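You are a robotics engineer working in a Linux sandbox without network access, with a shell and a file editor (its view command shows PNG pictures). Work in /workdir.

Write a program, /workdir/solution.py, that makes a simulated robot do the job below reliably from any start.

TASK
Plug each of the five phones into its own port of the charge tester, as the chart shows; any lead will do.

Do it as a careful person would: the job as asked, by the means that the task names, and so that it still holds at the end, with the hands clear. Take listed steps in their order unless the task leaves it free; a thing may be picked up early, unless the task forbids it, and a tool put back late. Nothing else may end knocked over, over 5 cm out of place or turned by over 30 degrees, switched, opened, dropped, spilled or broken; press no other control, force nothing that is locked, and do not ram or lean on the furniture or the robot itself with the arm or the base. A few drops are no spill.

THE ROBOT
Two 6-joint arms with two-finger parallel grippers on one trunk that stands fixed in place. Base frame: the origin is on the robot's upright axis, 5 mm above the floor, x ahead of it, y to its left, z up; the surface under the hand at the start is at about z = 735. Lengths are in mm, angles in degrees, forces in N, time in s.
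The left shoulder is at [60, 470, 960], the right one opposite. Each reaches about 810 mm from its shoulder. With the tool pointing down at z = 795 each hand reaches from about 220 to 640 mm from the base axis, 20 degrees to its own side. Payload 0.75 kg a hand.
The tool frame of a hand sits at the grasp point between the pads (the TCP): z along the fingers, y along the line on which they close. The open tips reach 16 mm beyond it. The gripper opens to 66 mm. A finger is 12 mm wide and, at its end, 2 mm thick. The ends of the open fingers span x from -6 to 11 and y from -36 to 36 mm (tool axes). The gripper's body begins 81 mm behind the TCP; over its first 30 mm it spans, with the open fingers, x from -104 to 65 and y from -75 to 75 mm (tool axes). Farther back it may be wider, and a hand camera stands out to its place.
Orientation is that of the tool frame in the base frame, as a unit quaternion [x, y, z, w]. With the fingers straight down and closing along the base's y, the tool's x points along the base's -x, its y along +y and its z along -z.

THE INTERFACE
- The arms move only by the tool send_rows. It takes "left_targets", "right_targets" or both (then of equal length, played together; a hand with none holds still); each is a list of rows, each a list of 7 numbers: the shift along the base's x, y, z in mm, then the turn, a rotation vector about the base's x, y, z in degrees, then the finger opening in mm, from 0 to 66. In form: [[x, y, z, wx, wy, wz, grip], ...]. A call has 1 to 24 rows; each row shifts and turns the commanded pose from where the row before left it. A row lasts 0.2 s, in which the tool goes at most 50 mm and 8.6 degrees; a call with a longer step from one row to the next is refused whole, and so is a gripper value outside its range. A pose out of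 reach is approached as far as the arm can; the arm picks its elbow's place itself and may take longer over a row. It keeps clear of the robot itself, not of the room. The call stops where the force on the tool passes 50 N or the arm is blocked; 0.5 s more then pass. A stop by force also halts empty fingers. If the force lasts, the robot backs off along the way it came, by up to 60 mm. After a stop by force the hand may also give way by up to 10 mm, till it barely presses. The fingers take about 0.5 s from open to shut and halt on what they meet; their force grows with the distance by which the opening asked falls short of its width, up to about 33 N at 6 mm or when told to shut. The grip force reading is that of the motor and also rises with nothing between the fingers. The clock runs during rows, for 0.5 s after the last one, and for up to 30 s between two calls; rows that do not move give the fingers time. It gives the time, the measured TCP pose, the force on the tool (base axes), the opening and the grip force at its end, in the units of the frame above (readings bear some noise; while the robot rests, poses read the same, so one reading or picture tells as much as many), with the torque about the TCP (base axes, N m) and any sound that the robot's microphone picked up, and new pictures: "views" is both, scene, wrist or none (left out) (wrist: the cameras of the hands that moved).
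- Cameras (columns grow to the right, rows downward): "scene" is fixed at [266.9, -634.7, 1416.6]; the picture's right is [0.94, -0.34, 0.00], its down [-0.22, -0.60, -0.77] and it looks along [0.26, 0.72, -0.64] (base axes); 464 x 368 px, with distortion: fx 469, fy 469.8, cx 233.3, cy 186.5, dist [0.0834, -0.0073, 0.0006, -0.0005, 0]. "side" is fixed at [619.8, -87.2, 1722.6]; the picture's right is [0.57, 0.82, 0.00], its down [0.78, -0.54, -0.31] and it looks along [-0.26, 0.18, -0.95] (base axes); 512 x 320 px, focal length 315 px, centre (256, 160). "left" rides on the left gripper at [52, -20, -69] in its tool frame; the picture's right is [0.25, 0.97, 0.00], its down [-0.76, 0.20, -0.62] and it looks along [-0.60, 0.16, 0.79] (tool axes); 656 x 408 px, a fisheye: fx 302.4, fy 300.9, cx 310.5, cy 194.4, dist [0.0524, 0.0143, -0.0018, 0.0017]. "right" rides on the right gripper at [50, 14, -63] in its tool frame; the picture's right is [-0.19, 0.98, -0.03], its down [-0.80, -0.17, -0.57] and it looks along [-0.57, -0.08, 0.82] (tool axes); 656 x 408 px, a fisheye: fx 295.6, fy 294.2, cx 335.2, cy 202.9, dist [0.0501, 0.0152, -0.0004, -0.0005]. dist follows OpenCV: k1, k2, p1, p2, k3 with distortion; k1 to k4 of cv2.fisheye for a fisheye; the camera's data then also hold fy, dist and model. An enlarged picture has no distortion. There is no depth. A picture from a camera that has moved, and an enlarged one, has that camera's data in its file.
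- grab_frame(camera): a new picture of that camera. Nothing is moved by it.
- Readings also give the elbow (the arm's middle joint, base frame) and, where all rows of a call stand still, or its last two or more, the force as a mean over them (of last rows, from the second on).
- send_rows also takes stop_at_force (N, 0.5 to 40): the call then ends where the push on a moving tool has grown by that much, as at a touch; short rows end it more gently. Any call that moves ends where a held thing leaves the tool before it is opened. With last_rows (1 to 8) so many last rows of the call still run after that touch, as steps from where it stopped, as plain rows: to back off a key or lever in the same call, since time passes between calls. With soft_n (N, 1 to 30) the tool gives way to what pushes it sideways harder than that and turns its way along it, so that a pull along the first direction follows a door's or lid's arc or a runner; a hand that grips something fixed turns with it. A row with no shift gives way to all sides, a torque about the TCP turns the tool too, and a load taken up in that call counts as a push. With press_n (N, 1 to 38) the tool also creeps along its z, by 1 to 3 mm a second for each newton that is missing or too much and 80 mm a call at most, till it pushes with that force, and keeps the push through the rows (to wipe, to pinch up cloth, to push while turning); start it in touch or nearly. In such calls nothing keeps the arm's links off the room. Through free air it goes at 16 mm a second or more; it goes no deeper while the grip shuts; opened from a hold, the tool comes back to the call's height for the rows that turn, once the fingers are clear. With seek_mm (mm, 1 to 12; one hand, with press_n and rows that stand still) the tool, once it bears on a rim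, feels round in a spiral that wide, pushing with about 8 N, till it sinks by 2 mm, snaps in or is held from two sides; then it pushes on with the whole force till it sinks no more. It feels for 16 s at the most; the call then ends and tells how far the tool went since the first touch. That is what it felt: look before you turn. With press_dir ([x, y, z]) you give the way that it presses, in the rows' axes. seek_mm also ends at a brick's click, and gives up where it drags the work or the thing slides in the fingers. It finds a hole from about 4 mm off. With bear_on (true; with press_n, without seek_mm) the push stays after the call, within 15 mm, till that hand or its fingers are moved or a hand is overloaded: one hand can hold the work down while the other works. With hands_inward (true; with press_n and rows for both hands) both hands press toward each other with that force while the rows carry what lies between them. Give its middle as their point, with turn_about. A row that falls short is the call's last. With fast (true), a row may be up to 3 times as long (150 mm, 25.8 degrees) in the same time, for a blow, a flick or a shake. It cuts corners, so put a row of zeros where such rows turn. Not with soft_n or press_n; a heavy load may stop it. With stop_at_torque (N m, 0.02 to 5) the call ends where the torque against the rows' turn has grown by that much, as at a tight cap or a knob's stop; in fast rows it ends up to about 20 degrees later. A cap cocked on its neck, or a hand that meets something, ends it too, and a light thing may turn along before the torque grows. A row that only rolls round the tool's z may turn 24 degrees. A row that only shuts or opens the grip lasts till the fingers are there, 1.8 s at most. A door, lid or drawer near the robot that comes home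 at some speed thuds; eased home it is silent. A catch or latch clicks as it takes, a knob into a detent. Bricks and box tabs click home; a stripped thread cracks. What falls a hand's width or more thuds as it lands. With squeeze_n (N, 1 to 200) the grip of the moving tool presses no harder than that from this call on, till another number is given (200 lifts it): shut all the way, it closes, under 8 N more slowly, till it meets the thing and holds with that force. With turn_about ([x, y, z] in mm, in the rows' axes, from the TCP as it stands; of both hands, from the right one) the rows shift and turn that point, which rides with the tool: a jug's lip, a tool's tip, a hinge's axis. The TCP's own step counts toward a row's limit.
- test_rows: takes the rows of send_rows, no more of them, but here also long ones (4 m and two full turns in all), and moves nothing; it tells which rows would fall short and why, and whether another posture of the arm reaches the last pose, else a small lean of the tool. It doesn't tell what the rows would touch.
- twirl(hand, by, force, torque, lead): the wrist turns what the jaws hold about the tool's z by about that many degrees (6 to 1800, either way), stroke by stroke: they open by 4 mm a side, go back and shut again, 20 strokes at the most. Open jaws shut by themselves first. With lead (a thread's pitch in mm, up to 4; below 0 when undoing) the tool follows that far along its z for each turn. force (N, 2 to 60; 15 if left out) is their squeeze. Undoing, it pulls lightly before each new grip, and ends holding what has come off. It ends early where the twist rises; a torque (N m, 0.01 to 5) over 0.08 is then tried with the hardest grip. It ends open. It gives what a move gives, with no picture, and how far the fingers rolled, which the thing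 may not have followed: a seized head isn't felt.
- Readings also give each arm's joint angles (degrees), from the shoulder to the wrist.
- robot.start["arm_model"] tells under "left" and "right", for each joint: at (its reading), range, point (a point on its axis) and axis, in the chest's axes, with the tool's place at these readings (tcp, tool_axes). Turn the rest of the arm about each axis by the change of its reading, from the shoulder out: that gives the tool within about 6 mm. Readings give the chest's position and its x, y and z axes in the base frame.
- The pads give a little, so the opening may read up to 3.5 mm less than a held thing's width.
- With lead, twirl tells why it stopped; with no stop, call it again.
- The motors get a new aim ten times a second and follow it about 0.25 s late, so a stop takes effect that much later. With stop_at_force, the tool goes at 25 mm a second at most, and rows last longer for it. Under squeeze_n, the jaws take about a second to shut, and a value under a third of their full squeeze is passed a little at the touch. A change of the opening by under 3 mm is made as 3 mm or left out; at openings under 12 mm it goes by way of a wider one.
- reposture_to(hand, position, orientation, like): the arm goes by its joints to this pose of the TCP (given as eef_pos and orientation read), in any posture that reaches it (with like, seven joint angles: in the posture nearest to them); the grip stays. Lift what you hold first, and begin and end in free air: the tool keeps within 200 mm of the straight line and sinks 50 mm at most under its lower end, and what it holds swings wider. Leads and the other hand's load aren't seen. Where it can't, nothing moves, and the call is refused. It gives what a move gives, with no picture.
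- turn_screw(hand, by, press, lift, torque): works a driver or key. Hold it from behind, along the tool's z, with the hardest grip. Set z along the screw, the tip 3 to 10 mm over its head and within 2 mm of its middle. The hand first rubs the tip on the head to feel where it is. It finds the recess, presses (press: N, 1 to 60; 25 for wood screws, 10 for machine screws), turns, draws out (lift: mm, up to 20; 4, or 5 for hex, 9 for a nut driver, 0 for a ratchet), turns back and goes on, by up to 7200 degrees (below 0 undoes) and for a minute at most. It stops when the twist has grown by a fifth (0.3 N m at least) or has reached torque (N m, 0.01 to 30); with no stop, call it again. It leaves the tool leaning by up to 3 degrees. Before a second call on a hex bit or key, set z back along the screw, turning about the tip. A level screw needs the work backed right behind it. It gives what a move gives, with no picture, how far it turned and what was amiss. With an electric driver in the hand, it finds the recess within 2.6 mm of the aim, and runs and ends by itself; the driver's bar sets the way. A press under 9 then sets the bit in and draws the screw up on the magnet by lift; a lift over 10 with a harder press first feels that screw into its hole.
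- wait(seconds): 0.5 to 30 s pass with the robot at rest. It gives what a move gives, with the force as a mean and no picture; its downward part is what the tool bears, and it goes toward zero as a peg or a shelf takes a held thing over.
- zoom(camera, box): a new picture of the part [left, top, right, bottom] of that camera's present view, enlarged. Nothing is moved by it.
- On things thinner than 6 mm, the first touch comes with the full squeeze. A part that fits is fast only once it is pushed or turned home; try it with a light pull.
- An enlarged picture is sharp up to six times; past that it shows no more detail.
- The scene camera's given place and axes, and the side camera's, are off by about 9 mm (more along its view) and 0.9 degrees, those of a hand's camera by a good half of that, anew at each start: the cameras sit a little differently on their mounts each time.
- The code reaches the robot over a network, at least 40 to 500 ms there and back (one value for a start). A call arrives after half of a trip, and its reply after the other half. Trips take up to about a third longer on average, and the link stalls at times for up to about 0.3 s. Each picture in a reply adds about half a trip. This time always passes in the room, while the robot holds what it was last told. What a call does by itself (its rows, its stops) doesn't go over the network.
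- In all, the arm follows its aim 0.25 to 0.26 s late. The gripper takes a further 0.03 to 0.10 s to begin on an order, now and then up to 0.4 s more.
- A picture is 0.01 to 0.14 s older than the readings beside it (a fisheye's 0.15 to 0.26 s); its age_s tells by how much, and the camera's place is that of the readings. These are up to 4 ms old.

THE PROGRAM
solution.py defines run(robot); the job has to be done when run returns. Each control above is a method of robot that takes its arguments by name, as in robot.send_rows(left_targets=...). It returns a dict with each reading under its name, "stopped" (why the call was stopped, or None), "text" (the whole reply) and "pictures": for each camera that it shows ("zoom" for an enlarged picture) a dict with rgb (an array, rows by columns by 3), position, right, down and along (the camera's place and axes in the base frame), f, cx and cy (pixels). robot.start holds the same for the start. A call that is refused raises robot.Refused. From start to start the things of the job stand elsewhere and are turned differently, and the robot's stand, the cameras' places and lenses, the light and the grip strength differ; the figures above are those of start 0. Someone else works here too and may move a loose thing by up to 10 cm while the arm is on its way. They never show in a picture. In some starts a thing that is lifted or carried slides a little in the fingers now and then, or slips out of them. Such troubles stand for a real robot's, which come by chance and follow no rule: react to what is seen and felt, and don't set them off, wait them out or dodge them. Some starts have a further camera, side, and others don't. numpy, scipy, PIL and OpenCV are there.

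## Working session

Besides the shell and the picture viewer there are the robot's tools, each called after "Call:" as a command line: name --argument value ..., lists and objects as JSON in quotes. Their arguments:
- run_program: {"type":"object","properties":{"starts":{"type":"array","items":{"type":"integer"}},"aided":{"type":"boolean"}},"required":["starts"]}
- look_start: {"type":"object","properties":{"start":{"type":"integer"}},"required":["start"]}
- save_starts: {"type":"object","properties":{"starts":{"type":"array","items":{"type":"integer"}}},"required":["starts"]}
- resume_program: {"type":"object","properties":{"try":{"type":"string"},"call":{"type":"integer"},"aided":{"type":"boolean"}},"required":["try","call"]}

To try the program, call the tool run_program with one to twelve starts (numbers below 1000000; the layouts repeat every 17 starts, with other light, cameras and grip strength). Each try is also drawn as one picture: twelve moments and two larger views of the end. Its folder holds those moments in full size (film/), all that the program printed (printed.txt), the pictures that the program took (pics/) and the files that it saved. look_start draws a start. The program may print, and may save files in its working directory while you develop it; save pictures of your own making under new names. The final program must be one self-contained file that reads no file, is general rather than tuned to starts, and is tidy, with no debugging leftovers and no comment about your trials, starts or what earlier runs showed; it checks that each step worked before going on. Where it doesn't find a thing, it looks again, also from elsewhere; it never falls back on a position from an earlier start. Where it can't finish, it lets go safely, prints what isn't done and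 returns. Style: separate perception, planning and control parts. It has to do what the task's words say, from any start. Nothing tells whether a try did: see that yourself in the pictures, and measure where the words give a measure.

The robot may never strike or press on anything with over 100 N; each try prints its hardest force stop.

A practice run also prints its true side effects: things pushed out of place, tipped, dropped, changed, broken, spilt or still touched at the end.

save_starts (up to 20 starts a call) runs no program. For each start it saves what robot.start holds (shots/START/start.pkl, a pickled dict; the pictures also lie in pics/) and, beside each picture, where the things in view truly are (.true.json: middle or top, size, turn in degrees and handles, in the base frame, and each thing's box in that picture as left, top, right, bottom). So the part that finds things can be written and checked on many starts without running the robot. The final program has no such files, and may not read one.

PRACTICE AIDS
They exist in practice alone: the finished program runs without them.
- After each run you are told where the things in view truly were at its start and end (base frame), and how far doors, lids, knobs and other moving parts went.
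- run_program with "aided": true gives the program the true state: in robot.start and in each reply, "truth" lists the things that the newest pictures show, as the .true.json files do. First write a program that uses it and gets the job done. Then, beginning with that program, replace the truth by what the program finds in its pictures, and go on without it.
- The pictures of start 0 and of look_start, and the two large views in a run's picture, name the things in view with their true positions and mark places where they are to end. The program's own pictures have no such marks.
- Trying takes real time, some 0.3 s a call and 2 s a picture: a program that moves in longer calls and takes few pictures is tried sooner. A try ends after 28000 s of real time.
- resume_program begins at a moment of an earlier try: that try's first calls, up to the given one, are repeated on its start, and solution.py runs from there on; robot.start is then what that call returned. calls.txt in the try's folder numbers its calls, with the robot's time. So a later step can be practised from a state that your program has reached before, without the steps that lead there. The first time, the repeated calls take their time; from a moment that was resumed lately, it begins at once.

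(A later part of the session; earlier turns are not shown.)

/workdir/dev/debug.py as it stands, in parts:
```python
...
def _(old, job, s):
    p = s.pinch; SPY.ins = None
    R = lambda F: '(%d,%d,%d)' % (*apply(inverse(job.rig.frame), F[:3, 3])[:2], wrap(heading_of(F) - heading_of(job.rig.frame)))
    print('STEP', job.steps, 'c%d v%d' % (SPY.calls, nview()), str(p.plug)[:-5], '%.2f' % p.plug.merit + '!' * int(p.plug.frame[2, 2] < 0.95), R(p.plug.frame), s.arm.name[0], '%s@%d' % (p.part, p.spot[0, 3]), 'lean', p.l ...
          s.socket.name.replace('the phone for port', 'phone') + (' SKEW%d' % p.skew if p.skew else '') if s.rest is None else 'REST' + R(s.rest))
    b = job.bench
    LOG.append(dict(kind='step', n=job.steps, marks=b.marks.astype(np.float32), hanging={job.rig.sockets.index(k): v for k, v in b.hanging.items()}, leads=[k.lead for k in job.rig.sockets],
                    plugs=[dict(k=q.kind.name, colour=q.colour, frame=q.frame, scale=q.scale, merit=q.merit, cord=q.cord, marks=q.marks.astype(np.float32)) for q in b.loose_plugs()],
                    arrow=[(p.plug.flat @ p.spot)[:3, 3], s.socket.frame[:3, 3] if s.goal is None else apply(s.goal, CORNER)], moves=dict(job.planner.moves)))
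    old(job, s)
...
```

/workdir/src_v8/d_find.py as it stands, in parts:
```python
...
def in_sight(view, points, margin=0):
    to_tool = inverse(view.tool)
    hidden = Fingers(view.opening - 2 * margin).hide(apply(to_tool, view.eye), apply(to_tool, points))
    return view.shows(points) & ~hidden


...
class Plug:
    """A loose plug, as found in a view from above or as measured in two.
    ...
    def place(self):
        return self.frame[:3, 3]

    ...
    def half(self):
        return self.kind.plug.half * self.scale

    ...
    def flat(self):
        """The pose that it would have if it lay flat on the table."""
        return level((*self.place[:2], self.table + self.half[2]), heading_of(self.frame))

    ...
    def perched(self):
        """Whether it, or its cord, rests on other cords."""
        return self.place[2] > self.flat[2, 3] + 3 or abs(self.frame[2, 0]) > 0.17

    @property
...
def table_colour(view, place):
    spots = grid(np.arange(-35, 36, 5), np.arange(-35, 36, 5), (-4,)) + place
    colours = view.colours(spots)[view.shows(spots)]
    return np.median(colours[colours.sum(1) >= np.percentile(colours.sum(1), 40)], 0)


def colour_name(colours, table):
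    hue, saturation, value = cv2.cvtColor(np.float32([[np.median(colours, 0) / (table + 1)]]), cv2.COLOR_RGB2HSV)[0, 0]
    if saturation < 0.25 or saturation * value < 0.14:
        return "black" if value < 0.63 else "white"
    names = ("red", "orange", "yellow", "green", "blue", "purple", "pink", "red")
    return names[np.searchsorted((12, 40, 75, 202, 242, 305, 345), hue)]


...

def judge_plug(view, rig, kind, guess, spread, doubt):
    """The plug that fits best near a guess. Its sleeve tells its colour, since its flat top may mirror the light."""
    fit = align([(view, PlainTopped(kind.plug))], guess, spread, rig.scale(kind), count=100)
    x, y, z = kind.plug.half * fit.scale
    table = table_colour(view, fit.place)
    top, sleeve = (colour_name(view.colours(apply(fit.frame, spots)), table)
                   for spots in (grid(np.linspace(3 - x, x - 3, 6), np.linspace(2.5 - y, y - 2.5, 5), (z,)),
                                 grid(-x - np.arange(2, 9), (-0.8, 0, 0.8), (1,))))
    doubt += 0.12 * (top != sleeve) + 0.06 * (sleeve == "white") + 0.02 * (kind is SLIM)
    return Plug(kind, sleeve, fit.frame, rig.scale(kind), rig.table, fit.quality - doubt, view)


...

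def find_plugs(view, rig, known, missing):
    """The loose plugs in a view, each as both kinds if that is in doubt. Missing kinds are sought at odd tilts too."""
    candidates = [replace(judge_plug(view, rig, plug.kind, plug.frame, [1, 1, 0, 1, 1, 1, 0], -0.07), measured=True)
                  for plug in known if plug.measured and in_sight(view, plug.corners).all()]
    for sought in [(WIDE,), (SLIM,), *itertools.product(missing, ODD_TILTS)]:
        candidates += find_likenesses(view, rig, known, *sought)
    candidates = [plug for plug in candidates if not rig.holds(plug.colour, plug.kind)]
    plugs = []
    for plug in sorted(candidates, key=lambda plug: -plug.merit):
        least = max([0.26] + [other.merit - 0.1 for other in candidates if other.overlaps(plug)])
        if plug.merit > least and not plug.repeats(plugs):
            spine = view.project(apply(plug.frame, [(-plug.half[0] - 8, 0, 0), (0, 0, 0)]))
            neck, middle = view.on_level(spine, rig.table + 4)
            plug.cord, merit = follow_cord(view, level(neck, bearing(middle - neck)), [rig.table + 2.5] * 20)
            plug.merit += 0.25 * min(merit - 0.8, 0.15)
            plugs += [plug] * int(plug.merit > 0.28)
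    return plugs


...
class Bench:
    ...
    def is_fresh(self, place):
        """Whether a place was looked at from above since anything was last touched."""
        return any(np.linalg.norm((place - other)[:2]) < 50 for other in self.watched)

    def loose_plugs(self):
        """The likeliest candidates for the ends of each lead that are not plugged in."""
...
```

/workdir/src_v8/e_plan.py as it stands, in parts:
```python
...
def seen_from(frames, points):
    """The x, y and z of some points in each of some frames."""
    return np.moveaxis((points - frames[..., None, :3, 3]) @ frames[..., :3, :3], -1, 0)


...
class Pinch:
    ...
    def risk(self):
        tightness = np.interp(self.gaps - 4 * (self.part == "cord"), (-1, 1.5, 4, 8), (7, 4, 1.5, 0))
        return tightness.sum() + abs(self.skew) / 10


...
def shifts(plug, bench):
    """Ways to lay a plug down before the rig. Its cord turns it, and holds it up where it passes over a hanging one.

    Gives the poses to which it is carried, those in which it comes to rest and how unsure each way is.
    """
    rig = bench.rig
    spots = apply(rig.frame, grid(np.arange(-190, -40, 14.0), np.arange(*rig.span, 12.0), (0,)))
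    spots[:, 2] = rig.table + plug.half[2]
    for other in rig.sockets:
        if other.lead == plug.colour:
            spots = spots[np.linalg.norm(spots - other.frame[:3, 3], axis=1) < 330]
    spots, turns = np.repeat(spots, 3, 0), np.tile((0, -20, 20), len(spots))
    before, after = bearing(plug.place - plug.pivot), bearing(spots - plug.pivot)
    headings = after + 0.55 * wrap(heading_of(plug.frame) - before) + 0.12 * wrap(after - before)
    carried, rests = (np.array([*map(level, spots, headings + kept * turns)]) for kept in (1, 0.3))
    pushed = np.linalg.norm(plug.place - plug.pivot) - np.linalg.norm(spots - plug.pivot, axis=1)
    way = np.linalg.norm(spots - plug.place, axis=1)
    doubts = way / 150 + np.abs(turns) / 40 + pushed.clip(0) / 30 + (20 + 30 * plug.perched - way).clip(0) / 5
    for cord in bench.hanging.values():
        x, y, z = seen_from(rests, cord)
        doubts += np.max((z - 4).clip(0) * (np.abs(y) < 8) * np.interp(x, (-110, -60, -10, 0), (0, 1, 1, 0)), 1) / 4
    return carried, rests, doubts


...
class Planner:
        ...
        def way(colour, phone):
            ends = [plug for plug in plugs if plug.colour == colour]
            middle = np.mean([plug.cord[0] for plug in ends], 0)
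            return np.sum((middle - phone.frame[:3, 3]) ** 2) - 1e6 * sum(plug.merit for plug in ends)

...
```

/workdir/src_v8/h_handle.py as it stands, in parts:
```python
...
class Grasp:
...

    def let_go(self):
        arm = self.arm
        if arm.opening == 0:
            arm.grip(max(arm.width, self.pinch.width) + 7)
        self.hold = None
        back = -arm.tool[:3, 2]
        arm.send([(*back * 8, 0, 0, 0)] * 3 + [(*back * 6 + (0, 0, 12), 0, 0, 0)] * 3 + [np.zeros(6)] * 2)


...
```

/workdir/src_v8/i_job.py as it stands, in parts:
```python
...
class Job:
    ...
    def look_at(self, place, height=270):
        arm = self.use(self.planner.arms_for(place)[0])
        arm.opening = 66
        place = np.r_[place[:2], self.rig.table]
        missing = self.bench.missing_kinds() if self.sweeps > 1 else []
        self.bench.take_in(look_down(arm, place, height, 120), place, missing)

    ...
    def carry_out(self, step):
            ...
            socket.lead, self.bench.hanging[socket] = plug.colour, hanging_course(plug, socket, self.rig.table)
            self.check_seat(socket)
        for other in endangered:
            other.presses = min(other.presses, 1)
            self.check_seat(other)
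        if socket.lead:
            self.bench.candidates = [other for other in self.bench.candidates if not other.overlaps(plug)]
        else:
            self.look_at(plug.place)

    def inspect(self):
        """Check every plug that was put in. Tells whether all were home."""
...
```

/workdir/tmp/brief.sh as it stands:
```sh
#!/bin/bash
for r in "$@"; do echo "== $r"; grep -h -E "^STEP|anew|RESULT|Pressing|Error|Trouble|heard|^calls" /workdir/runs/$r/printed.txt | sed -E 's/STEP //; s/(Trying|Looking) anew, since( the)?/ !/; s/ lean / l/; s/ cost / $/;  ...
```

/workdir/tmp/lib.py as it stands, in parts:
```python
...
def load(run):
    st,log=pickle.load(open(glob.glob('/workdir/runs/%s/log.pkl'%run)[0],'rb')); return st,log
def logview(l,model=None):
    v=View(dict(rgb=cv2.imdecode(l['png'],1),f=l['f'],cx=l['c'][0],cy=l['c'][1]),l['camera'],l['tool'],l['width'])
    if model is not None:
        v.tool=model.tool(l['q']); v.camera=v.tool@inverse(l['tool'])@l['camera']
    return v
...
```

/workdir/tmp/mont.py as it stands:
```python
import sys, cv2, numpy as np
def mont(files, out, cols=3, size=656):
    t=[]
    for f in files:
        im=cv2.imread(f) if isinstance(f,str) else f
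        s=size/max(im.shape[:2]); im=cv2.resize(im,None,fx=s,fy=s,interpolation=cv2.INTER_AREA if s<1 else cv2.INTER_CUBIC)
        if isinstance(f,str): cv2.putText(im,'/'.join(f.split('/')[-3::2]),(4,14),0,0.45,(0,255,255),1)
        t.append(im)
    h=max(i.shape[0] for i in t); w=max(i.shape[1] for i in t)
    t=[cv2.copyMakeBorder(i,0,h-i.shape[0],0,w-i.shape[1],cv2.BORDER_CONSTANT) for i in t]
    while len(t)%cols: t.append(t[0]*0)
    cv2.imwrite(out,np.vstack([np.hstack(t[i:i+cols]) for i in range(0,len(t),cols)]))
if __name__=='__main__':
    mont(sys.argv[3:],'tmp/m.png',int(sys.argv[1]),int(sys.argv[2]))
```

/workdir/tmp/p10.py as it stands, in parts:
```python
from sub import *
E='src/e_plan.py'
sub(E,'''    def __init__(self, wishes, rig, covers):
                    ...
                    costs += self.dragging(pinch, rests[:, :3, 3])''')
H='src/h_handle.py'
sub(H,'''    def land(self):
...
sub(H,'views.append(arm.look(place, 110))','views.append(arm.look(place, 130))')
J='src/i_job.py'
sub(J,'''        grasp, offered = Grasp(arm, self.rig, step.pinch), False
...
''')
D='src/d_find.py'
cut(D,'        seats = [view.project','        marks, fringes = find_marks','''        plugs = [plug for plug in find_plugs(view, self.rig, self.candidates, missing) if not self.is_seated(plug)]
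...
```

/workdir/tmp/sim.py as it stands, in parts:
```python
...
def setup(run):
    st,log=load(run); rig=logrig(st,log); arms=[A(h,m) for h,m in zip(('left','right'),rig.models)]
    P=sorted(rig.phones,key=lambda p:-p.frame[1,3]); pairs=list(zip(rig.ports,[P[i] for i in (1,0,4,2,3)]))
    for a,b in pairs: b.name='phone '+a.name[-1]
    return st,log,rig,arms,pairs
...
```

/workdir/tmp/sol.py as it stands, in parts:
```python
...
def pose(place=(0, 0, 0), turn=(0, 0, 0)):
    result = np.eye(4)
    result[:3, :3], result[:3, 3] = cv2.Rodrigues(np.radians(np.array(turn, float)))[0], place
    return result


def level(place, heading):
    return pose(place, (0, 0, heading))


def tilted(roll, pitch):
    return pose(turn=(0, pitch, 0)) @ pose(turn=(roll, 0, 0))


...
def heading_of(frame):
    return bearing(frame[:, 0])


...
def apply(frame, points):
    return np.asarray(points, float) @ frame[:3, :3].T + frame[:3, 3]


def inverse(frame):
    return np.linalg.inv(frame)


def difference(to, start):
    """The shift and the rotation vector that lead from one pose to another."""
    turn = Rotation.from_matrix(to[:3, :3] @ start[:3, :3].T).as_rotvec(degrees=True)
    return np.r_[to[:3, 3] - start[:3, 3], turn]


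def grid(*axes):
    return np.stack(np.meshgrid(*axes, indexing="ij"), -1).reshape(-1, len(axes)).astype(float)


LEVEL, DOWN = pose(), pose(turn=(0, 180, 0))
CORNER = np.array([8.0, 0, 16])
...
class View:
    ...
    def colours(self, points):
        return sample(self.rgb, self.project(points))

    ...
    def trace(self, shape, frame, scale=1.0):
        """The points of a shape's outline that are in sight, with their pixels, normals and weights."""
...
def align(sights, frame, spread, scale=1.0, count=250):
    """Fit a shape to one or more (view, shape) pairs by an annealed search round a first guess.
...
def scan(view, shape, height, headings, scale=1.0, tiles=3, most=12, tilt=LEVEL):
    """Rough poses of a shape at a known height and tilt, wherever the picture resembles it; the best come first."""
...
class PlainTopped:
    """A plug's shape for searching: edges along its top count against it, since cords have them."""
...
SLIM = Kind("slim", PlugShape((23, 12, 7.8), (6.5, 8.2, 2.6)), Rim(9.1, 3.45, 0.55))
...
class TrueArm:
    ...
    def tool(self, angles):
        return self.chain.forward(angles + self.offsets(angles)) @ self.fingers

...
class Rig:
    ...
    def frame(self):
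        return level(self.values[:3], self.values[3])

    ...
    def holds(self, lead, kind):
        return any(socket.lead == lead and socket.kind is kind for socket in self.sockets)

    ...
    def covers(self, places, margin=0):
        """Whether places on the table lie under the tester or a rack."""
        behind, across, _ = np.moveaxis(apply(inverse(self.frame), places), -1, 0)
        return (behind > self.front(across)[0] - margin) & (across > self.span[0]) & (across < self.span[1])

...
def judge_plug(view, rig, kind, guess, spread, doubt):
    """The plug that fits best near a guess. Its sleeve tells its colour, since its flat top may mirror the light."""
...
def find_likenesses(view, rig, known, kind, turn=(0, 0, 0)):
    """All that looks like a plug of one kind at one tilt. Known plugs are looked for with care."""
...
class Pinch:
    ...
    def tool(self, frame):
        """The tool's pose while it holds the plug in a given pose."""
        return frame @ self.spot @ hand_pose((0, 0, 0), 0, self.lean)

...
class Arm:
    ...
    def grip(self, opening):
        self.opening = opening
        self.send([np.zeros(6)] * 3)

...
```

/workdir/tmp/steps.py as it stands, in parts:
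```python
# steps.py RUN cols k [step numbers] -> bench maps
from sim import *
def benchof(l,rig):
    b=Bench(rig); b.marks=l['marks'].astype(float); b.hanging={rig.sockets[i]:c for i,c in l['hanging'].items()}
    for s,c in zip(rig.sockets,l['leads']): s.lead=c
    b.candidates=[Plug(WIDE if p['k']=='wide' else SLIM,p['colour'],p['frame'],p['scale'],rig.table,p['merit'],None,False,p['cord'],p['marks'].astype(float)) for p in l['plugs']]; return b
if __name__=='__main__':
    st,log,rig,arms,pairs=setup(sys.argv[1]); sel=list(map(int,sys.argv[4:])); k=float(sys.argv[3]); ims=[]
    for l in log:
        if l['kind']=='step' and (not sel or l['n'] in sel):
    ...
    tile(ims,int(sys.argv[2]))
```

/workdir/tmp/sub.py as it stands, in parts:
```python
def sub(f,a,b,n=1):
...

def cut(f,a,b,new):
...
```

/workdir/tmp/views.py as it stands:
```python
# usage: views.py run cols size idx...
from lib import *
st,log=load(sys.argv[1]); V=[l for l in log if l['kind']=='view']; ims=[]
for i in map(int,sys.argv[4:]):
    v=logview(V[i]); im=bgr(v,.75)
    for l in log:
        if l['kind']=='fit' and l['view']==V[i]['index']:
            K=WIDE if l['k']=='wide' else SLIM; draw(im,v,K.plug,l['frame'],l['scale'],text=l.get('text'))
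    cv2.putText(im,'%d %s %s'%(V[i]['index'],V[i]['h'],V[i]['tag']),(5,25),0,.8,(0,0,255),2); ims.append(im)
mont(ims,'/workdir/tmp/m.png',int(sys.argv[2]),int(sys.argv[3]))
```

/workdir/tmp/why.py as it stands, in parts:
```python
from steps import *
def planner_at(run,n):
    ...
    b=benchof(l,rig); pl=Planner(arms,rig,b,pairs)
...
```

```bash
cd /workdir
sed -n '/^STEP 12/,/^STEP 13/p' runs/033_start164/printed.txt | grep -v -E "^  top|lying|landed|width" | cut -c1-230 | head -32; sed -n '/^STEP 18/,$p' runs/033_start164/printed.txt | grep -E "for port 1 |stray|^   press|stopped" | sed 's/the phone for port/ph/' | cut -c1-200 | head -26
```

```text
STEP 12 c373 v98 blue slim 0.60 (-197,105,-3) l body@-3 lean 45 [16. 16.] cost 0.9 -> phone 1
   held 100 q 0.66/1 [ 0.38 -0.03 -0.47 -0.1  -2.55  0.32] 
   mouth 100 True [0.   0.06 0.58]
   touch aim [-0.  0.] (-8.0 -0.4 -1.8) (-3.3 -0.5 0.7) (-0.8 -1.8 0.4)
   press True 3N(-0.7 -1.5 0.5) 8N(-0.1 -1.2 0.4) 13N(3.8 0.0 1.5)* (4.5 -0.0 1.9)
   seat 101 the phone for port 1 [-2.7   0.46 -0.06  0.33  0.17 -2.06] False
Pressing the plug in the phone for port 1 home.
   held 102 q 0.69/1 [-0.12  0.07  1.25  0.62 -0.56 -0.89] 
   press False 3N(5.6 -0.2 0.9) 3N(5.7 -0.4 0.6) 7N(6.3 -0.4 0.3) 13N(6.2 0.2 0.4) (5.6 -0.6 0.5)
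   seat 103 the phone for port 1 [-5.65 -0.03  0.03 -0.32 -0.49  0.3 ] False
Pressing the plug in the phone for port 1 home.
   held 104 q 0.74/1 [ 0.15  0.06  0.34  0.22 -0.89 -0.99] 
   [call 433] ['stopped in row 5 (left hand): the force on the tool passed its limit at 53 N (the readings are from after the stop); the commanded pose is now the measured one']
   press False 3N(4.9 0.4 1.2) 3N(5.9 0.1 0.4) 6N(6.5 -0.2 0.4) 13N(6.7 0.2 0.5) (6.7 -0.8 -0.4)
   seat 105 the phone for port 1 [-3.81 -0.1  -0.08 -0.08  0.1   0.42] False
Pressing the plug in the phone for port 1 home.
   held 106 q 0.70/1 [ 0.48  0.06  0.74 -0.93 -0.01  0.67] 
   [call 454] ['stopped in row 6 (left hand): the force on the tool passed its limit at 50 N (the readings are from after the stop); the commanded pose is now the measured one']
   press False 3N(5.1 -0.5 0.7) 3N(5.4 -0.4 0.7) 7N(5.8 -0.2 0.7) 13N(6.1 0.2 0.7) (5.9 -0.8 0.5)
   seat 107 the phone for port 1 [-8.42 -0.55 -0.37  0.37 -5.38  0.39] False
STEP 13 c467 v109 black slim 0.54 (-76,25,-1) r body@-3 lean 45 [16. 16.] cost 3.0 -> phone 4
   press True 3N(3.3 0.3 -0.7) 3N(4.1 0.7 -0.7) 8N(6.3 0.8 -0.8) 8N(6.3 0.8 -0.8) 13N(10.2 0.9 -0.7)* (10.3 0.2 -0.6)
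   press False 3N(5.5 -0.6 0.5) 3N(5.6 -0.6 0.4) 8N(5.5 -0.3 0.5) 13N(6.5 0.0 0.5) 18N(6.5 0.2 0.4) 23N(6.7 0.5 0.3) 26N(6.9 0.9 -0.0) (6.9 -0.4 0.4)
   seat 152 ph 1 [-7.77 -0.57 -0.85 -0.14 -2.16  2.24] False
Pressing the plug in ph 1 home.
   press False 3N(4.5 0.3 1.5) 3N(6.2 0.1 0.5) 3N(6.7 -0.1 0.3) 6N(6.8 0.1 0.2) (6.9 -0.5 0.2)
   seat 154 ph 1 [-11.26  -0.32  -1.55  -0.38  -0.46   0.67] False
Pressing the plug in ph 1 home.
   seat 155 ph 1 None False
   stray 156 q 0.62 [-25.5   -0.06  -0.26   2.43   2.15   1.3 ]
Pressing the plug in ph 1 home.
   press False 3N(-17.6 0.1 1.0) 3N(-13.7 0.1 2.4) 3N(-9.4 0.3 2.6) 3N(-5.3 0.3 1.5) 3N(-1.2 0.3 1.4) 3N(3.1 0.3 1.5) 3N(5.0 -0.4 0.9) 3N(5.4 -0.4 0.8) 6N(5.7 -0.1 1.1) 13N(6.1 0.0 0.6) 14N(6.0 0.2 0.
   seat 159 ph 1 [-10.58  -0.74  -0.17   0.59  -6.35   1.28] False
   seat 169 ph 1 [-9.92 -0.45 -1.17 -0.01 -1.59  1.04] False
Pressing the plug in ph 1 home.
   seat 170 ph 1 None False
   stray 171 q 0.62 [-23.26   0.07  -0.42   2.16   3.03   1.14]
Pressing the plug in ph 1 home.
   press False 3N(-16.1 0.1 0.8) 3N(-12.8 0.3 0.8) 3N(-10.3 0.2 1.5) 3N(-7.5 0.1 1.1) 3N(-4.4 0.3 0.8) 3N(-1.8 0.2 1.0) 3N(0.9 0.2 0.7) 3N(3.9 0.3 0.8) 3N(5.7 -0.2 0.8) 3N(5.9 -0.1 0.7) 8N(6.5 0.1 0.8
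   seat 174 ph 1 [-4.51 -0.11 -0.53  0.01 -1.37 -0.62] False
Pressing the plug in ph 1 home.
   [call 847] ['stopped in row 6 (left hand): the force on the tool passed its limit at 50 N (the readings are from after the stop); the commanded pose is now the measured one']
   press False 3N(5.1 0.5 1.6) 3N(6.2 0.1 0.6) 8N(6.5 0.1 0.5) 13N(7.1 0.2 0.3) (6.6 -0.8 -0.1)
   seat 176 ph 1 [-9.92 -0.76 -0.55 -0.02 -4.04  0.65] False
   seat 186 ph 1 [-9.87 -0.67 -0.37  0.26 -4.45  0.55] False
Pressing the plug in ph 1 home.
   press False 3N(-0.8 0.5 0.8) 3N(2.9 0.1 0.7) 3N(5.8 -0.4 0.8) 3N(6.1 -0.4 0.5) 8N(7.2 -0.4 0.4) 13N(7.2 0.1 0.4) (6.4 -1.0 0.4)
```

```bash
cd /workdir/tmp && python3 views.py 033_start164 4 280 101 102 103 107 153 154 156 157
```

```text
(no output)
```

View /workdir/tmp/m.png

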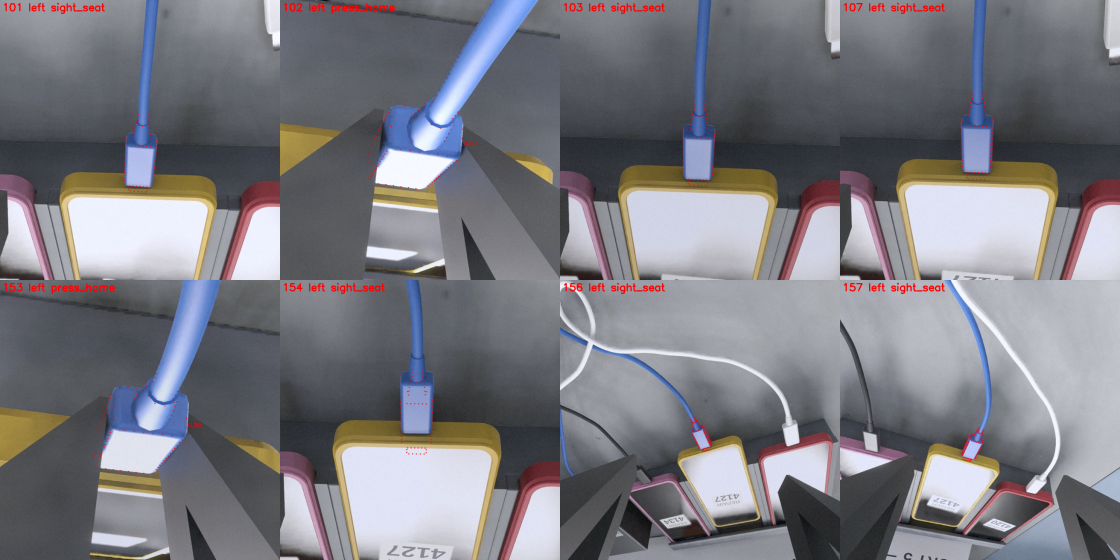

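```bash
cd /workdir/tmp && sed -n 14,23p ../dev/debug.py | cut -c1-250; python3 - <<'EOF'
from why import *
for run,views in (('033_start164',(100,102,104,153,158)),):
  pl,b,rig,l=planner_at(run,12); st,log=load(run)
  s=[s for s in rig.phones if abs(apply(inverse(rig.frame),s.frame[:3,3])[1]-218)<20][0]; print('skew',s.skew,[(a.name,l) for a,l in pl.servers[s]])
  for vi in views:
    i=[k for k,x in enumerate(log) if x['kind']=='view' and x['index']==vi][0]
    S=[x for x in log[i:i+60] if x['kind']=='send']; j=[k for k,x in enumerate(S) if x.get('opening',x.get('width'))>13][0]
    print(vi,[difference(inverse(s.frame)@pl.arms[0].model.tool(x['angles'])@pose(CORNER),LEVEL)[:3].round(1).tolist()+[x.get('width')] for x in S[j-2:j+2]])
EOF
```

```text
        if owner is None:
            old = globals()[name]; globals()[name] = lambda *a, **k: f(old, *a, **k)
        else:
            old = getattr(owner, name); setattr(owner, name, lambda *a, **k: f(old, *a, **k))
    return deco
@hook(Arm, 'send')
def _(old, self, rows, **k):
    try: return old(self, rows, **k)
    finally: LOG.append(dict(kind='send', h=self.name, q=self.angles.copy(), aim=self.aim, width=self.width, F=SPY.last[self.name + '_contact_force'], M=SPY.last[self.name + '_wrist_torque'], ins=SPY.ins is not None, call=SPY.calls))
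@hook(Arm, 'look')
skew 0 [('left', 40), ('left', 45)]Traceback (most recent call last):
  File "<stdin>", line 8, in <module>
KeyError: 'angles'
```

```bash
cd /workdir/tmp && cat > t82.py <<'EOF'
from why import *
for run,views in (('033_start164',(100,102,104,153,158)),):
  pl,b,rig,l=planner_at(run,12); st,log=load(run)
  s=[s for s in rig.phones if abs(apply(inverse(rig.frame),s.frame[:3,3])[1]-218)<20][0]
  for vi in views:
    i=[k for k,x in enumerate(log) if x['kind']=='view' and x['index']==vi][0]
    S=[x for x in log[i:i+60] if x['kind']=='send']; j=[k for k,x in enumerate(S) if x['width']>13][0]
    print(vi,[(inverse(s.frame)@pl.arms[0].model.tool(x['q'])@pose(CORNER))[:3,3].round(1).tolist()+[x.get('width')] for x in S[j-2:j+2]], S[j]['q'].round())
EOF
python3 t82.py
```

```text
100 [[-16.9, 0.2, -0.9, 10.4], [-16.2, 0.0, -0.6, 10.4], [-17.0, 0.7, -1.5, 18.5], [-43.1, 3.8, 49.3, 18.5]] [ 46.  62.  48. -35.  37.  57.]
102 [[-13.3, 0.1, -5.4, 10.7], [-13.8, -0.7, -5.4, 10.7], [-13.2, 0.1, -6.6, 18.7], [-39.1, 3.8, 42.7, 18.7]] [ 46.  65.  41. -30.  42.  52.]
104 [[-15.2, -1.0, -8.2, 10.7], [-14.9, -0.9, -8.8, 10.7], [-14.0, 0.1, -9.7, 18.7], [-40.0, 3.7, 38.3, 18.7]] [ 46.  66.  40. -29.  43.  52.]
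153 [[-12.1, -0.2, -5.0, 10.7], [-12.0, -0.8, -5.2, 10.7], [-10.6, -0.8, -5.2, 18.7], [-35.8, 4.2, 44.5, 18.7]] [ 45.  66.  39. -26.  43.  47.]
158 [[-11.7, -0.0, -3.6, 10.7], [-11.9, -0.9, -4.3, 10.7], [-10.3, -0.9, -4.4, 18.7], [-38.6, 4.9, 42.0, 18.7]] [ 46.  64.  45. -34.  38.  55.]
```

```bash
cd /workdir; awk '/^class View/,/^class Solid|^class Outline|^class Rim/' src/b_vision.py | grep -n -A22 "def edges"; awk '/^def scan/,0' src/b_vision.py | head -40; awk '/^def align/,/^def scan/' src/b_vision.py | tail -22; grep -A12 "^class PlainTopped" src/*.py | cut -d- -f2-
```

```text
31:    def edges(self, blur):
32-        """The direction of the edge at each pixel, as a vector at twice its angle that is about 1 long on any edge
33-        which stands out from the grain, whatever its contrast."""
34-        if not self._edges:
35-            smooth = cv2.GaussianBlur(self.rgb, (0, 0), 1.2)
36-            dx, dy = (cv2.Scharr(smooth, -1, *order) / 32 for order in ((1, 0), (0, 1)))
37-            xx, yy, xy = (dx * dx).sum(2), (dy * dy).sum(2), (dx * dy).sum(2)
38-            energy = xx + yy
39-            floor = 8 * np.median(energy) + 1 + 0.5 * cv2.dilate(energy, np.ones((5, 5), np.uint8))
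40-            self._edges[0] = np.dstack([xx - yy, 2 * xy]) * (1.5 / (energy + floor))[..., None].astype(np.float32)
41-        if blur not in self._edges:
42-            self._edges[blur] = cv2.GaussianBlur(self._edges[0], (0, 0), blur)
43-        return self._edges[blur]
44-
45-    def trace(self, shape, frame, scale=1.0):
46-        """The points of a shape's outline that are in sight, with their pixels, normals and weights."""
47-        points, tangents, weights = shape.outline(apply(inverse(frame), self.eye) / scale)
48-        pixels = self.project(apply(frame, points * scale))
49-        along = self.project(apply(frame, (points + 0.01 * tangents) * scale)) - pixels
50-        weights = weights * np.linalg.norm(along, axis=1)
51-        return points, pixels, unit(along)[:, ::-1] * (1, -1), weights / weights.clip(0).sum()
52-
53-
def scan(view, shape, height, headings, scale=1.0, tiles=3, most=12, tilt=LEVEL):
    """Rough poses of a shape at a known height and tilt, wherever the picture resembles it; the best come first."""
    reach = 48
    edges = cv2.copyMakeBorder(view.edges(2)[::2, ::2], *[reach] * 4, cv2.BORDER_CONSTANT)
    rows, columns = (np.linspace(0, n - 2 * reach, tiles + 1).astype(int) for n in edges.shape[:2])
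    scores = np.zeros((len(headings), rows[-1], columns[-1]), np.float32)
    for (top, bottom), (left, right) in itertools.product(zip(rows, rows[1:]), zip(columns, columns[1:])):
        middle = np.array([left + right, top + bottom])
        for index, heading in enumerate(headings):
            _, pixels, normals, weights = view.trace(shape, level(view.on_level(middle, height), heading) @ tilt, scale)
            cells = np.clip(np.round((pixels - middle) / 2).astype(int), -reach, reach) + reach
            (u, v), (width, depth) = cells.min(0), np.ptp(cells, axis=0)
            pattern = np.zeros((depth + 1, width + 1, 2), np.float32)
            np.add.at(pattern, (cells[:, 1] - v, cells[:, 0] - u), doubled(normals) * weights[:, None])
            window = edges[top + v:bottom + v + depth, left + u:right + u + width]
            scores[index, top:bottom, left:right] = cv2.matchTemplate(window, pattern, cv2.TM_CCORR)
    peaks = (scores == maximum_filter(scores, (9, 7, 7), mode=("wrap", "nearest", "nearest"))) & (scores > 0.12)
    spots = np.argwhere(peaks)[np.argsort(-scores[peaks])[:most]]
    return [level(view.on_level((2 * u, 2 * v), height), headings[index]) @ tilt for index, v, u in spots]


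# ======================================================================================================================
# Perception: the shapes of fingers, sockets and plugs
# ======================================================================================================================

class Fingers:
    """The ends of both fingers in the tool's frame, at a given opening."""
    RIM = np.array([[13.75, 15.05, -14], [7.85, 1.8, 16], [8, 0, 16], [-2.1, 0, 16], [-12.6, 2.9, -14]])
    SOLID = Solid(np.vstack([RIM, [[-2.1, 1.8, 16], [-12.6, 15.05, -14], [14, 2.9, -14]]]))

    def __init__(self, opening):
        self.offset = np.array([0, opening / 2, 0])

    def outline(self, eye):
        rims = [(self.RIM + self.offset) * (1, side, 1) for side in (1, -1)]
        return strokes([(a, b, 1) for rim in rims for a, b in zip(rim, rim[1:])], 1.5)

    def hide(self, eye, points):
        return np.any([self.SOLID.hides(eye * flip - self.offset, points * flip - self.offset)
                       for flip in ((1, 1, 1), (1, -1, 1))], 0)
    while step is None or step > 0.15:
        traces = [(view, view.trace(shape, *placed(best[0]))) for view, shape in sights]
        metric = 0
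        for view, (points, pixels, normals, weights) in traces:
            rates = ((pixels_of(view, points, best[0] + 1e-3 * np.eye(len(free))) - pixels) * normals).sum(2) * 1e3
            metric = metric + (rates * weights.clip(0)) @ rates.T / len(traces)
        if step is None:
            step = max(np.sqrt(np.trace(metric)) / 4, 1.5)
            guesses = chance.normal(size=(5 * count, len(free)))
        else:
            scatter = np.linalg.inv(metric * len(free) / step ** 2 + 4 * np.eye(len(free)))
            guesses = best[chance.integers(len(best), size=count)]
            guesses = guesses + chance.normal(size=guesses.shape) @ np.linalg.cholesky(scatter).T
            step *= 0.72
        guesses = np.vstack([best, guesses])
        blur = 2 ** int(np.clip(np.round(np.log2(step)), 0, 3))
        merit = scores(traces, guesses, blur) * np.hypot(1, blur / 1.5) - 0.004 * (guesses ** 2).sum(1)
        best = guesses[np.argsort(-merit)[:25 if step > 1.5 else 8]]
    return Fit(*placed(best[0]), scores(traces, best[:1], 1)[0])


def scan(view, shape, height, headings, scale=1.0, tiles=3, most=12, tilt=LEVEL):
src/b_vision.py:class PlainTopped:
    """A plug's shape for searching: edges along its top count against it, since cords have them."""

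    def __init__(self, shape):
        x, y, z = shape.half
        self.shape = shape
        lines = [((3 - x, across, z), (x - 3, across, z), -0.7) for across in np.linspace(3 - y, y - 3, 3)]
        self.top = strokes(lines, 3)

    def outline(self, eye):
        points, tangents, weights = self.shape.outline(eye)
        weights = weights * (1 + (np.abs(tangents[:, 0]) < 1e-6))
        return tuple(np.concatenate(parts) for parts in zip((points, tangents, weights), self.top))
```

```bash
cd /workdir/tmp && cat > t83.py <<'EOF'
from why import *
pl,b,rig,l=planner_at('033_start163',18)
p=b.candidates[0]
st,log=load('033_start163')
for x in log:
    if x['kind']=='view' and x['index'] in (153,161,173,184,187,189):
        v=logview(x); out=[]
        fs=[align([(v,SLIM.plug)],level((431,-265,rig.table+5.5),heading_of(p.frame))@tilted(r,0),[4,4,0,10,4,6,0],p.scale) for r in (-80,-50,50,80)]
        f=max(fs,key=lambda f:f.quality)
        g=judge_plug(v,rig,SLIM,f.frame,[1,1,0,5,3,3,0.015],0)
        for turn in [(45,0,0),(-45,0,0),(70,0,0),(-70,0,0),(90,0,0)]:
            c=[q for q in find_likenesses(v,rig,[],SLIM,turn)]
            near=[(q.merit,i) for i,q in enumerate(c) if np.linalg.norm(q.place-f.place)<8]
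            out.append('%.2f#%d'%max(near+[(0,-1)]))
        sm=cv2.GaussianBlur(v.rgb,(0,0),1.2); e=sum((cv2.Scharr(sm,-1,*o)/32)**2 for o in ((1,0),(0,1))).sum(2)
        px=v.trace(SLIM.plug,f.frame,f.scale)[1].astype(int)
        print(x['index'],'q %.2f merit %.2f roll %d'%(f.quality,g.merit,np.degrees(np.arctan2(f.frame[2,1],f.frame[2,2]))),out,'med %.2f edge %.1f'%(np.median(e),np.median(e[px[:,1],px[:,0]])))
EOF
python3 t83.py
```

```text
153 q 0.54 merit 0.42 roll 77 ['0.00#-1', '0.00#-1', '0.00#-1', '0.20#3', '0.00#-1'] med 2.59 edge 76.1
161 q 0.55 merit 0.43 roll 77 ['0.00#-1', '0.00#-1', '0.34#0', '0.06#2', '0.00#-1'] med 2.19 edge 64.9
173 q 0.55 merit 0.41 roll 76 ['0.00#-1', '0.00#-1', '0.32#4', '0.00#-1', '0.00#-1'] med 2.45 edge 85.2
184 q 0.57 merit 0.44 roll 77 ['0.00#-1', '0.00#-1', '0.00#-1', '0.24#3', '0.00#-1'] med 2.20 edge 78.9
187 q 0.54 merit 0.40 roll 77 ['0.00#-1', '0.00#-1', '0.00#-1', '0.00#-1', '0.00#-1'] med 2.37 edge 59.6
189 q 0.56 merit 0.43 roll 77 ['0.00#-1', '0.00#-1', '0.35#0', '0.22#3', '0.00#-1'] med 2.21 edge 69.0
```

```bash
cd /workdir/tmp && cat > p11.py <<'EOF'
from sub import *
E='src/e_plan.py'; H='src/h_handle.py'; J='src/i_job.py'; D='src/d_find.py'
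sub(E,'''    for cord in bench.hanging.values():
        x, y, z = seen_from(rests, cord)''','''    if all(socket.lead != plug.colour for socket in rig.sockets):
        doubts += (way - 80).clip(0) / 35
    for cord in bench.hanging.values():
        x, y, z = seen_from(rests, cord)''')
sub(E,'''    """Ways to lay a plug down before the rig. Its cord turns it, and holds it up where it passes over a hanging one.

''','''    """Ways to lay a plug down before the rig. Its cord turns it, holds it up where it passes over a hanging one, and
    drags a loose other end along on a long way.

''')
sub(E,'''        return tightness.sum() + abs(self.skew) / 10
''','''        return tightness.sum() + abs(self.skew) / 10 + 6 * (self.part == "body" and self.plug.on_edge)
''')
sub(J,'''        else:
            self.look_at(plug.place)
''','''        for end in self.bench.loose_plugs():
            if end.colour == plug.colour and not self.bench.is_fresh(end.place):
                self.look_at(end.place)
''')
sub(H,'''    def let_go(self):
        arm = self.arm
        if arm.opening == 0:
            arm.grip(max(arm.width, self.pinch.width) + 7)
''','''    def let_go(self):
        """Open the fingers, widely where nothing lies beside them, and draw them back."""
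        arm = self.arm
        if arm.opening == 0:
            aloft = apply(arm.tool, CORNER)[2] > self.rig.table + 25
            arm.grip(28 if aloft else max(arm.width, self.pinch.width) + 7)
''')
sub(D,'''        return self.place[2] > self.flat[2, 3] + 3 or abs(self.frame[2, 0]) > 0.17
''','''        return self.place[2] - self.table > np.abs(self.frame[2, 1:3]) @ self.half[1:] + 3 or abs(self.frame[2, 0]) > 0.17

    @property
    def on_edge(self):
        return abs(self.frame[2, 1]) > 0.9
''')
cut(D,'def judge_plug','def find_plugs','''def plug_colours(view, kind, frame, scale):
    """The colours of a plug's top and of its sleeve. The sleeve's is the surer, since the top may mirror the light."""
    x, y, z = kind.plug.half * scale
    table = table_colour(view, frame[:3, 3])
    return [colour_name(view.colours(apply(frame, spots)), table)
            for spots in (grid(np.linspace(3 - x, x - 3, 6), np.linspace(2.5 - y, y - 2.5, 5), (z,)),
                          grid(-x - np.arange(2, 9), (-0.8, 0, 0.8), (1,)))]


def judge_plug(view, rig, kind, guess, spread, doubt):
    """The plug that fits best near a guess."""
    fit = align([(view, PlainTopped(kind.plug))], guess, spread, rig.scale(kind), count=100)
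    top, sleeve = plug_colours(view, kind, fit.frame, fit.scale)
    doubt += 0.12 * (top != sleeve) + 0.06 * (sleeve == "white") + 0.02 * (kind is SLIM)
    return Plug(kind, sleeve, fit.frame, rig.scale(kind), rig.table, fit.quality - doubt, view)


def find_likenesses(view, rig, known, kind, turn=(0, 0, 0)):
    """All that looks like a loose plug of one kind at one tilt. Known plugs are looked for with care."""
    shape, scale, tilt, odd = PlainTopped(kind.plug), rig.scale(kind), pose(turn=turn), any(turn)
    height = rig.table + kind.plug.height(tilt) * scale

    def shows(frame):
        return not rig.covers(frame[:3, 3]) and in_sight(view, Plug(kind, "", frame, scale).corners).all()

    def may_be_loose(frame):
        return shows(frame) and not all(rig.holds(colour, kind) for colour in plug_colours(view, kind, frame, scale))

    frames = filter(may_be_loose, scan(view, shape, height, range(-180, 180, 10), scale, 4, 400, tilt))
    former = [level((*plug.place[:2], height), heading_of(plug.frame)) @ tilt for plug in known if plug.kind is kind]
    guesses = [(frame, 1.5) for frame in itertools.islice(frames, 25)] + [(frame, 3) for frame in filter(shows, former)]
    return [judge_plug(view, rig, kind, frame, [spread, spread, 0, 10 * odd, 6 * odd, 6, 0.015], 0.09 * odd)
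            for frame, spread in guesses]


''')
EOF
cat > t84.py <<'EOF'
# recall / false positives of find_plugs on logged aided views
from why import *
runs=sys.argv[1:]; N=F=T=0; t0=time.time(); G=[]
for run in runs:
    st,log,rig,arms,pairs=setup(run); k=0; V=[]
    for x in log:
        if x['kind']=='view' and x['tag']=='look_down' and x['truth']: V.append(x)
        if x['kind']=='step':
            for s,c in zip(rig.sockets,x['leads']): s.lead=c
            for y in V:
                k+=1
                if k%3: continue
                v=logview(y); ps=find_plugs(v,rig,[],[])
                tr=[(t['name'][:4],np.array(t['middle'])) for t in y['truth'] if 'plug' in t['name'] and t['middle'][2]<rig.table+14]
                for nm,p in tr:
                    if np.linalg.norm((p-y['place'])[:2])<85:
                        N+=1; ok=any(q.kind.name==nm and np.linalg.norm((q.place-p)[:2])<14 for q in ps); T+=ok
                f=[q for q in ps if not any(np.linalg.norm((q.place-p)[:2])<14 for _,p in tr)]; F+=len(f); G+=[(run[-3:],y['index'],str(q)[:-5],round(q.merit,2)) for q in f]
            V=[]
print(T,'/',N,'false',F,G,'%.0fs'%(time.time()-t0))
EOF
A="028_start143 028_start145 028_start147 028_start149"; B="028_start144 028_start146 028_start148 028_start150"; (python3 t84.py $A > o1 2>&1 & sleep 3; python3 t84.py $B > o2 2>&1; wait); tail -3 o1 o2 | cut -c1-500; python3 p11.py; (python3 t84.py $A > o1 2>&1 & sleep 3; python3 t84.py $B > o2 2>&1; wait); tail -n3 o1 o2 | cut -c1-500
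```

```text
==> o1 <==
    tr=[(t['name'][:4],np.array(t['middle'])) for t in y['truth'] if 'plug' in t['name'] and t['middle'][2]<rig.table+14]
                                                                                             ~^^^^^^^^^^
KeyError: 'middle'

==> o2 <==
    tr=[(t['name'][:4],np.array(t['middle'])) for t in y['truth'] if 'plug' in t['name'] and t['middle'][2]<rig.table+14]
                                                                                             ~^^^^^^^^^^
KeyError: 'middle'tail: option used in invalid context -- 3
```

```bash
cd /workdir; for s in 165 167 168 173; do W=95 tmp/brief.sh 033_start$s | grep -B1 -E '^ !|^ P' | grep -v '^--'; echo; done; W=95 tmp/brief.sh 033_start174
```

```text
7 v76 black-s.51 (-25,19,-10) r b l40 $2.2>ph4
 P ph 4 home.
 ! right arm cannot reach.
 P ph 4 home.
 ! left arm cannot reach.

12 v112 white-w.49 (-32,310,-1) l cord@-71 l12 [16. 11.] $18.1>(-50,326,1)
 ! fingers closed to 0.0 mm on the white wide plug.
13 v114 white-w.48 (-31,310,-1) l cord@-87 l0 [16. 15.] $18.8>(-50,324,-1)
 ! fingers closed to 0.0 mm on the white wide plug.
14 v116 white-w.48 (-32,311,-1) l cord@-102 l25 [16.  9.] $20.5>(-45,327,-1)
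 ! fingers closed to 0.0 mm on the white wide plug.
17 v125 white-w.55 (-150,21,-92) r b l16 $2.5>p2
 P ph 1 home.

3 v56 blue-s.53 (-95,129,92) l body@0 l28 [16.  3.] $5.7>ph1
 ! a finger did not get down beside the blue slim plug.
4 v59 blue-s.61 (-94,130,91) l b l22 [16.  5.] $6.0>ph1
 ! a finger did not get down beside the blue slim plug.
6 v69 green-s.58 (-130,-92,9) r body@0 l34 [16.  4.] $6.7>ph5
 ! a finger did not get down beside the green slim plug.

12 v93 black-w.54 (-60,63,-71) l b l42 [ 9. 16.] $12.0>(-106,33,-74)
 ! black wide plug is not where it seemed to be.

== 033_start174
0 v41 purple-s.61 (-83,-205,4) r b l28 $0.2>ph3
1 v46 black-s.50 (-66,12,24) l b l28 [16.  4.] $3.5>ph4
 ! a finger did not get down beside the black slim plug.
2 v50 black-s.57 (-66,12,23) l cord@-43 l12 [16. 12.] $4.6>(-102,19,31)
3 v51 black-s.54 (-108,24,27) l b l22 $1.8>ph4
4 v56 white-s.45 (-36,196,4) l b l28 [16.  5.] $5.7>ph2
5 v62 purple-w.65 (-55,-127,7) r b l22 $5.2>(-49,-184,-8)
6 v66 green-s.64 (-57,-70,-25) r b l28 $2.9>ph5
7 v72 green-w.52 (-15,-62,-53) r b l40 $3.8>p5 SKEW26
 ! fingers closed to 16.2 mm on the green wide plug.
8 v76 green-w.53 (-20,-67,-53) l cord@-75 l12 $4.7>(-59,-87,-58)
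9 v77 green-w.64 (-51,-73,-55) r b l16 $1.1>p5
10 v83 black-w.37 (-13,-9,-63) l cord@-75 l12 $4.2>(-54,-25,-68)
11 v84 black-w.42 (-18,8,-42) l body@-7 l34 $2.1>p4
12 v89 purple-w.69 (-45,-182,-10) r b l34 $1.9>p3
13 v95 blue-w.63 (-136,134,6) l b l22 [16. 10.] $6.8>(-133,211,33)
14 v101 white-w.46 (-32,194,-33) l cord@-43 l12 $4.8>(-86,232,-34)
15 v103 white-w.50 (-70,202,-56) l cord@-44 l0 $5.4>(-88,232,-56)
16 v104 white-w.50 (-77,217,-61) l cord@-44 l25 $6.4>(-87,239,-61)
17 v107 blue-s.60 (-101,145,52) l b l28 $6.5>ph1
18 v112 blue-w.64 (-109,243,17) l b l28 $1.9>p1
19 v118 white-w.44 (-68,219,-59) l cord@-59 l12 $11.3>(-89,233,-61)
 ! fingers closed to 0.0 mm on the white wide plug.
20 v121 white-w.52 (-70,218,-54) l cord@-43 l38 $14.1>(-83,239,-54)
21 v123 white-w.46 (-72,224,-55) l body@-7 l28 $7.0>p2
RESULT empty [] steps 25 sweeps 1
calls 629 real 1976 cpu 282 sim 1326
```

```bash
cd /workdir/tmp && grep -n -A3 "def trueplugs" lib.py | cut -c1-220; sed -n '/^STEP 7/,/^STEP 8/p' ../runs/033_start165/printed.txt | grep -v -E "^  top|lying" | cut -c1-170; python3 - <<'EOF'
import cv2,glob,numpy as np
fs=sorted(glob.glob('/workdir/runs/033_start174/film/*')); print([f.split('/')[-1] for f in fs][-4:])
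im=cv2.imread('/workdir/runs/033_start174/film.png'); print(im.shape); h=im.shape[0]
cv2.imwrite('m.png',im[int(h*0.58):])
EOF
```

```text
39:def trueplugs(truth):
40-    out=[];col=None
41-    for t in truth:
42-        if 'charging lead' in t['name']: col=t['name'].split()[0].replace('teal','green')
STEP 7 c288 v76 black slim 0.51 (-25,19,-10) r body@-3 lean 40 [16. 16.] cost 2.2 -> phone 4
   landed -0.1 miss [0.67 0.16] plug z -1.4
   width 11.3 excess 0.08
   held 78 q 0.55/7 [ 2.2  -0.4   0.15  0.14  0.83 -0.49] 
   mouth 78 True [-6.44  1.6   0.  ]
   touch aim [ 0. -0.] (-7.4 1.6 1.1) (-3.6 -0.7 0.5) (0.3 -0.0 -0.2) (5.9 -0.8 -0.0)
   press False 3N(12.3 -3.8 1.6) (12.1 -1.4 0.1)
   held 79 q 0.53/7 [ 0.07 -0.05 -0.08 -0.22 -0.01 -0.  ] 
   seat 80 the phone for port 4 None False
   stray 81 q 0.47 [ -4.61   0.76  -5.56  -2.45 -13.44   6.39]
Pressing the plug in the phone for port 4 home.
   width 11.5 excess 0.28
   held 83 q 0.52/7 [ 2.45 -0.47 -2.2  -0.04 -9.46 -1.97] 
Looking anew, since the right arm cannot reach.
   seat 84 the phone for port 4 None False
   stray 85 q 0.49 [ -5.54  -2.32  -4.43  -5.95 -19.32   3.37]
Pressing the plug in the phone for port 4 home.
   width 11.3 excess 0.08
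   held 87 q 0.56/7 [ 0.93  0.33  0.09  1.5  -3.03  0.67] 
Looking anew, since the left arm cannot reach.
   seat 88 the phone for port 4 None False
STEP 8 c353 v91 purple wide 0.65 (-68,-179,-2) r body@-3 lean 28 [16. 16.] cost 2.1 -> port 3
['08_782s.png', '09_925s.png', '10_1155s.png', '11_1326s.png']
(1000, 1280, 3)
```

View /workdir/tmp/m.png

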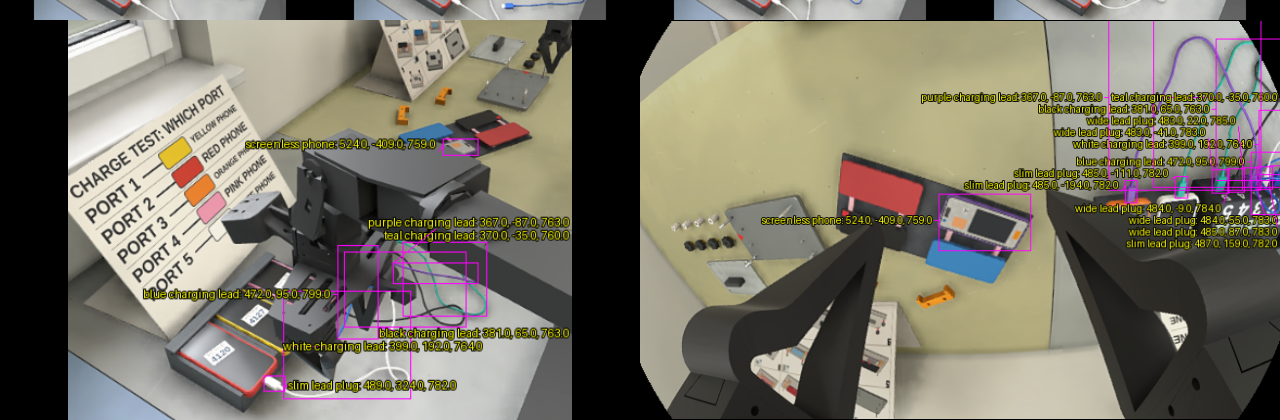

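```bash
cd /workdir/tmp && sed -n 43,45p lib.py | cut -c1-200; grep "seat" ../runs/033_start174/printed.txt | tail -10 | sed 's/the phone for port/ph/' | cut -c1-80 | head -5; python3 views.py 033_start174 4 260 122 127 133 134; cp m.png m1.png; python3 views.py 033_start165 4 260 78 79 81 83; python3 -c "
import cv2,numpy as np
cv2.imwrite('m.png',np.vstack([cv2.imread('m1.png'),cv2.imread('m.png')]))"
```

```text
        if 'plug' in t['name']: out.append((col,t['name'].split()[0],np.array(t['centre']),t['yaw']+90,t))
    return out
   seat 129 ph 3 [ 0.05  0.11  0.28  0.81 -1.14  0.07] True
   seat 130 ph 5 [ 0.52  0.79  0.09  0.06 -0.05 -0.32] True
   seat 131 port 5 [-0.02  0.12 -0.08  0.08  0.14  0.8 ] True
   seat 132 port 4 [ 0.45  0.27 -0.21 -0.11  1.12 -0.21] True
   seat 133 port 3 [ 0.47 -0.27 -0.66 -0.13  3.29  4.36] True
```

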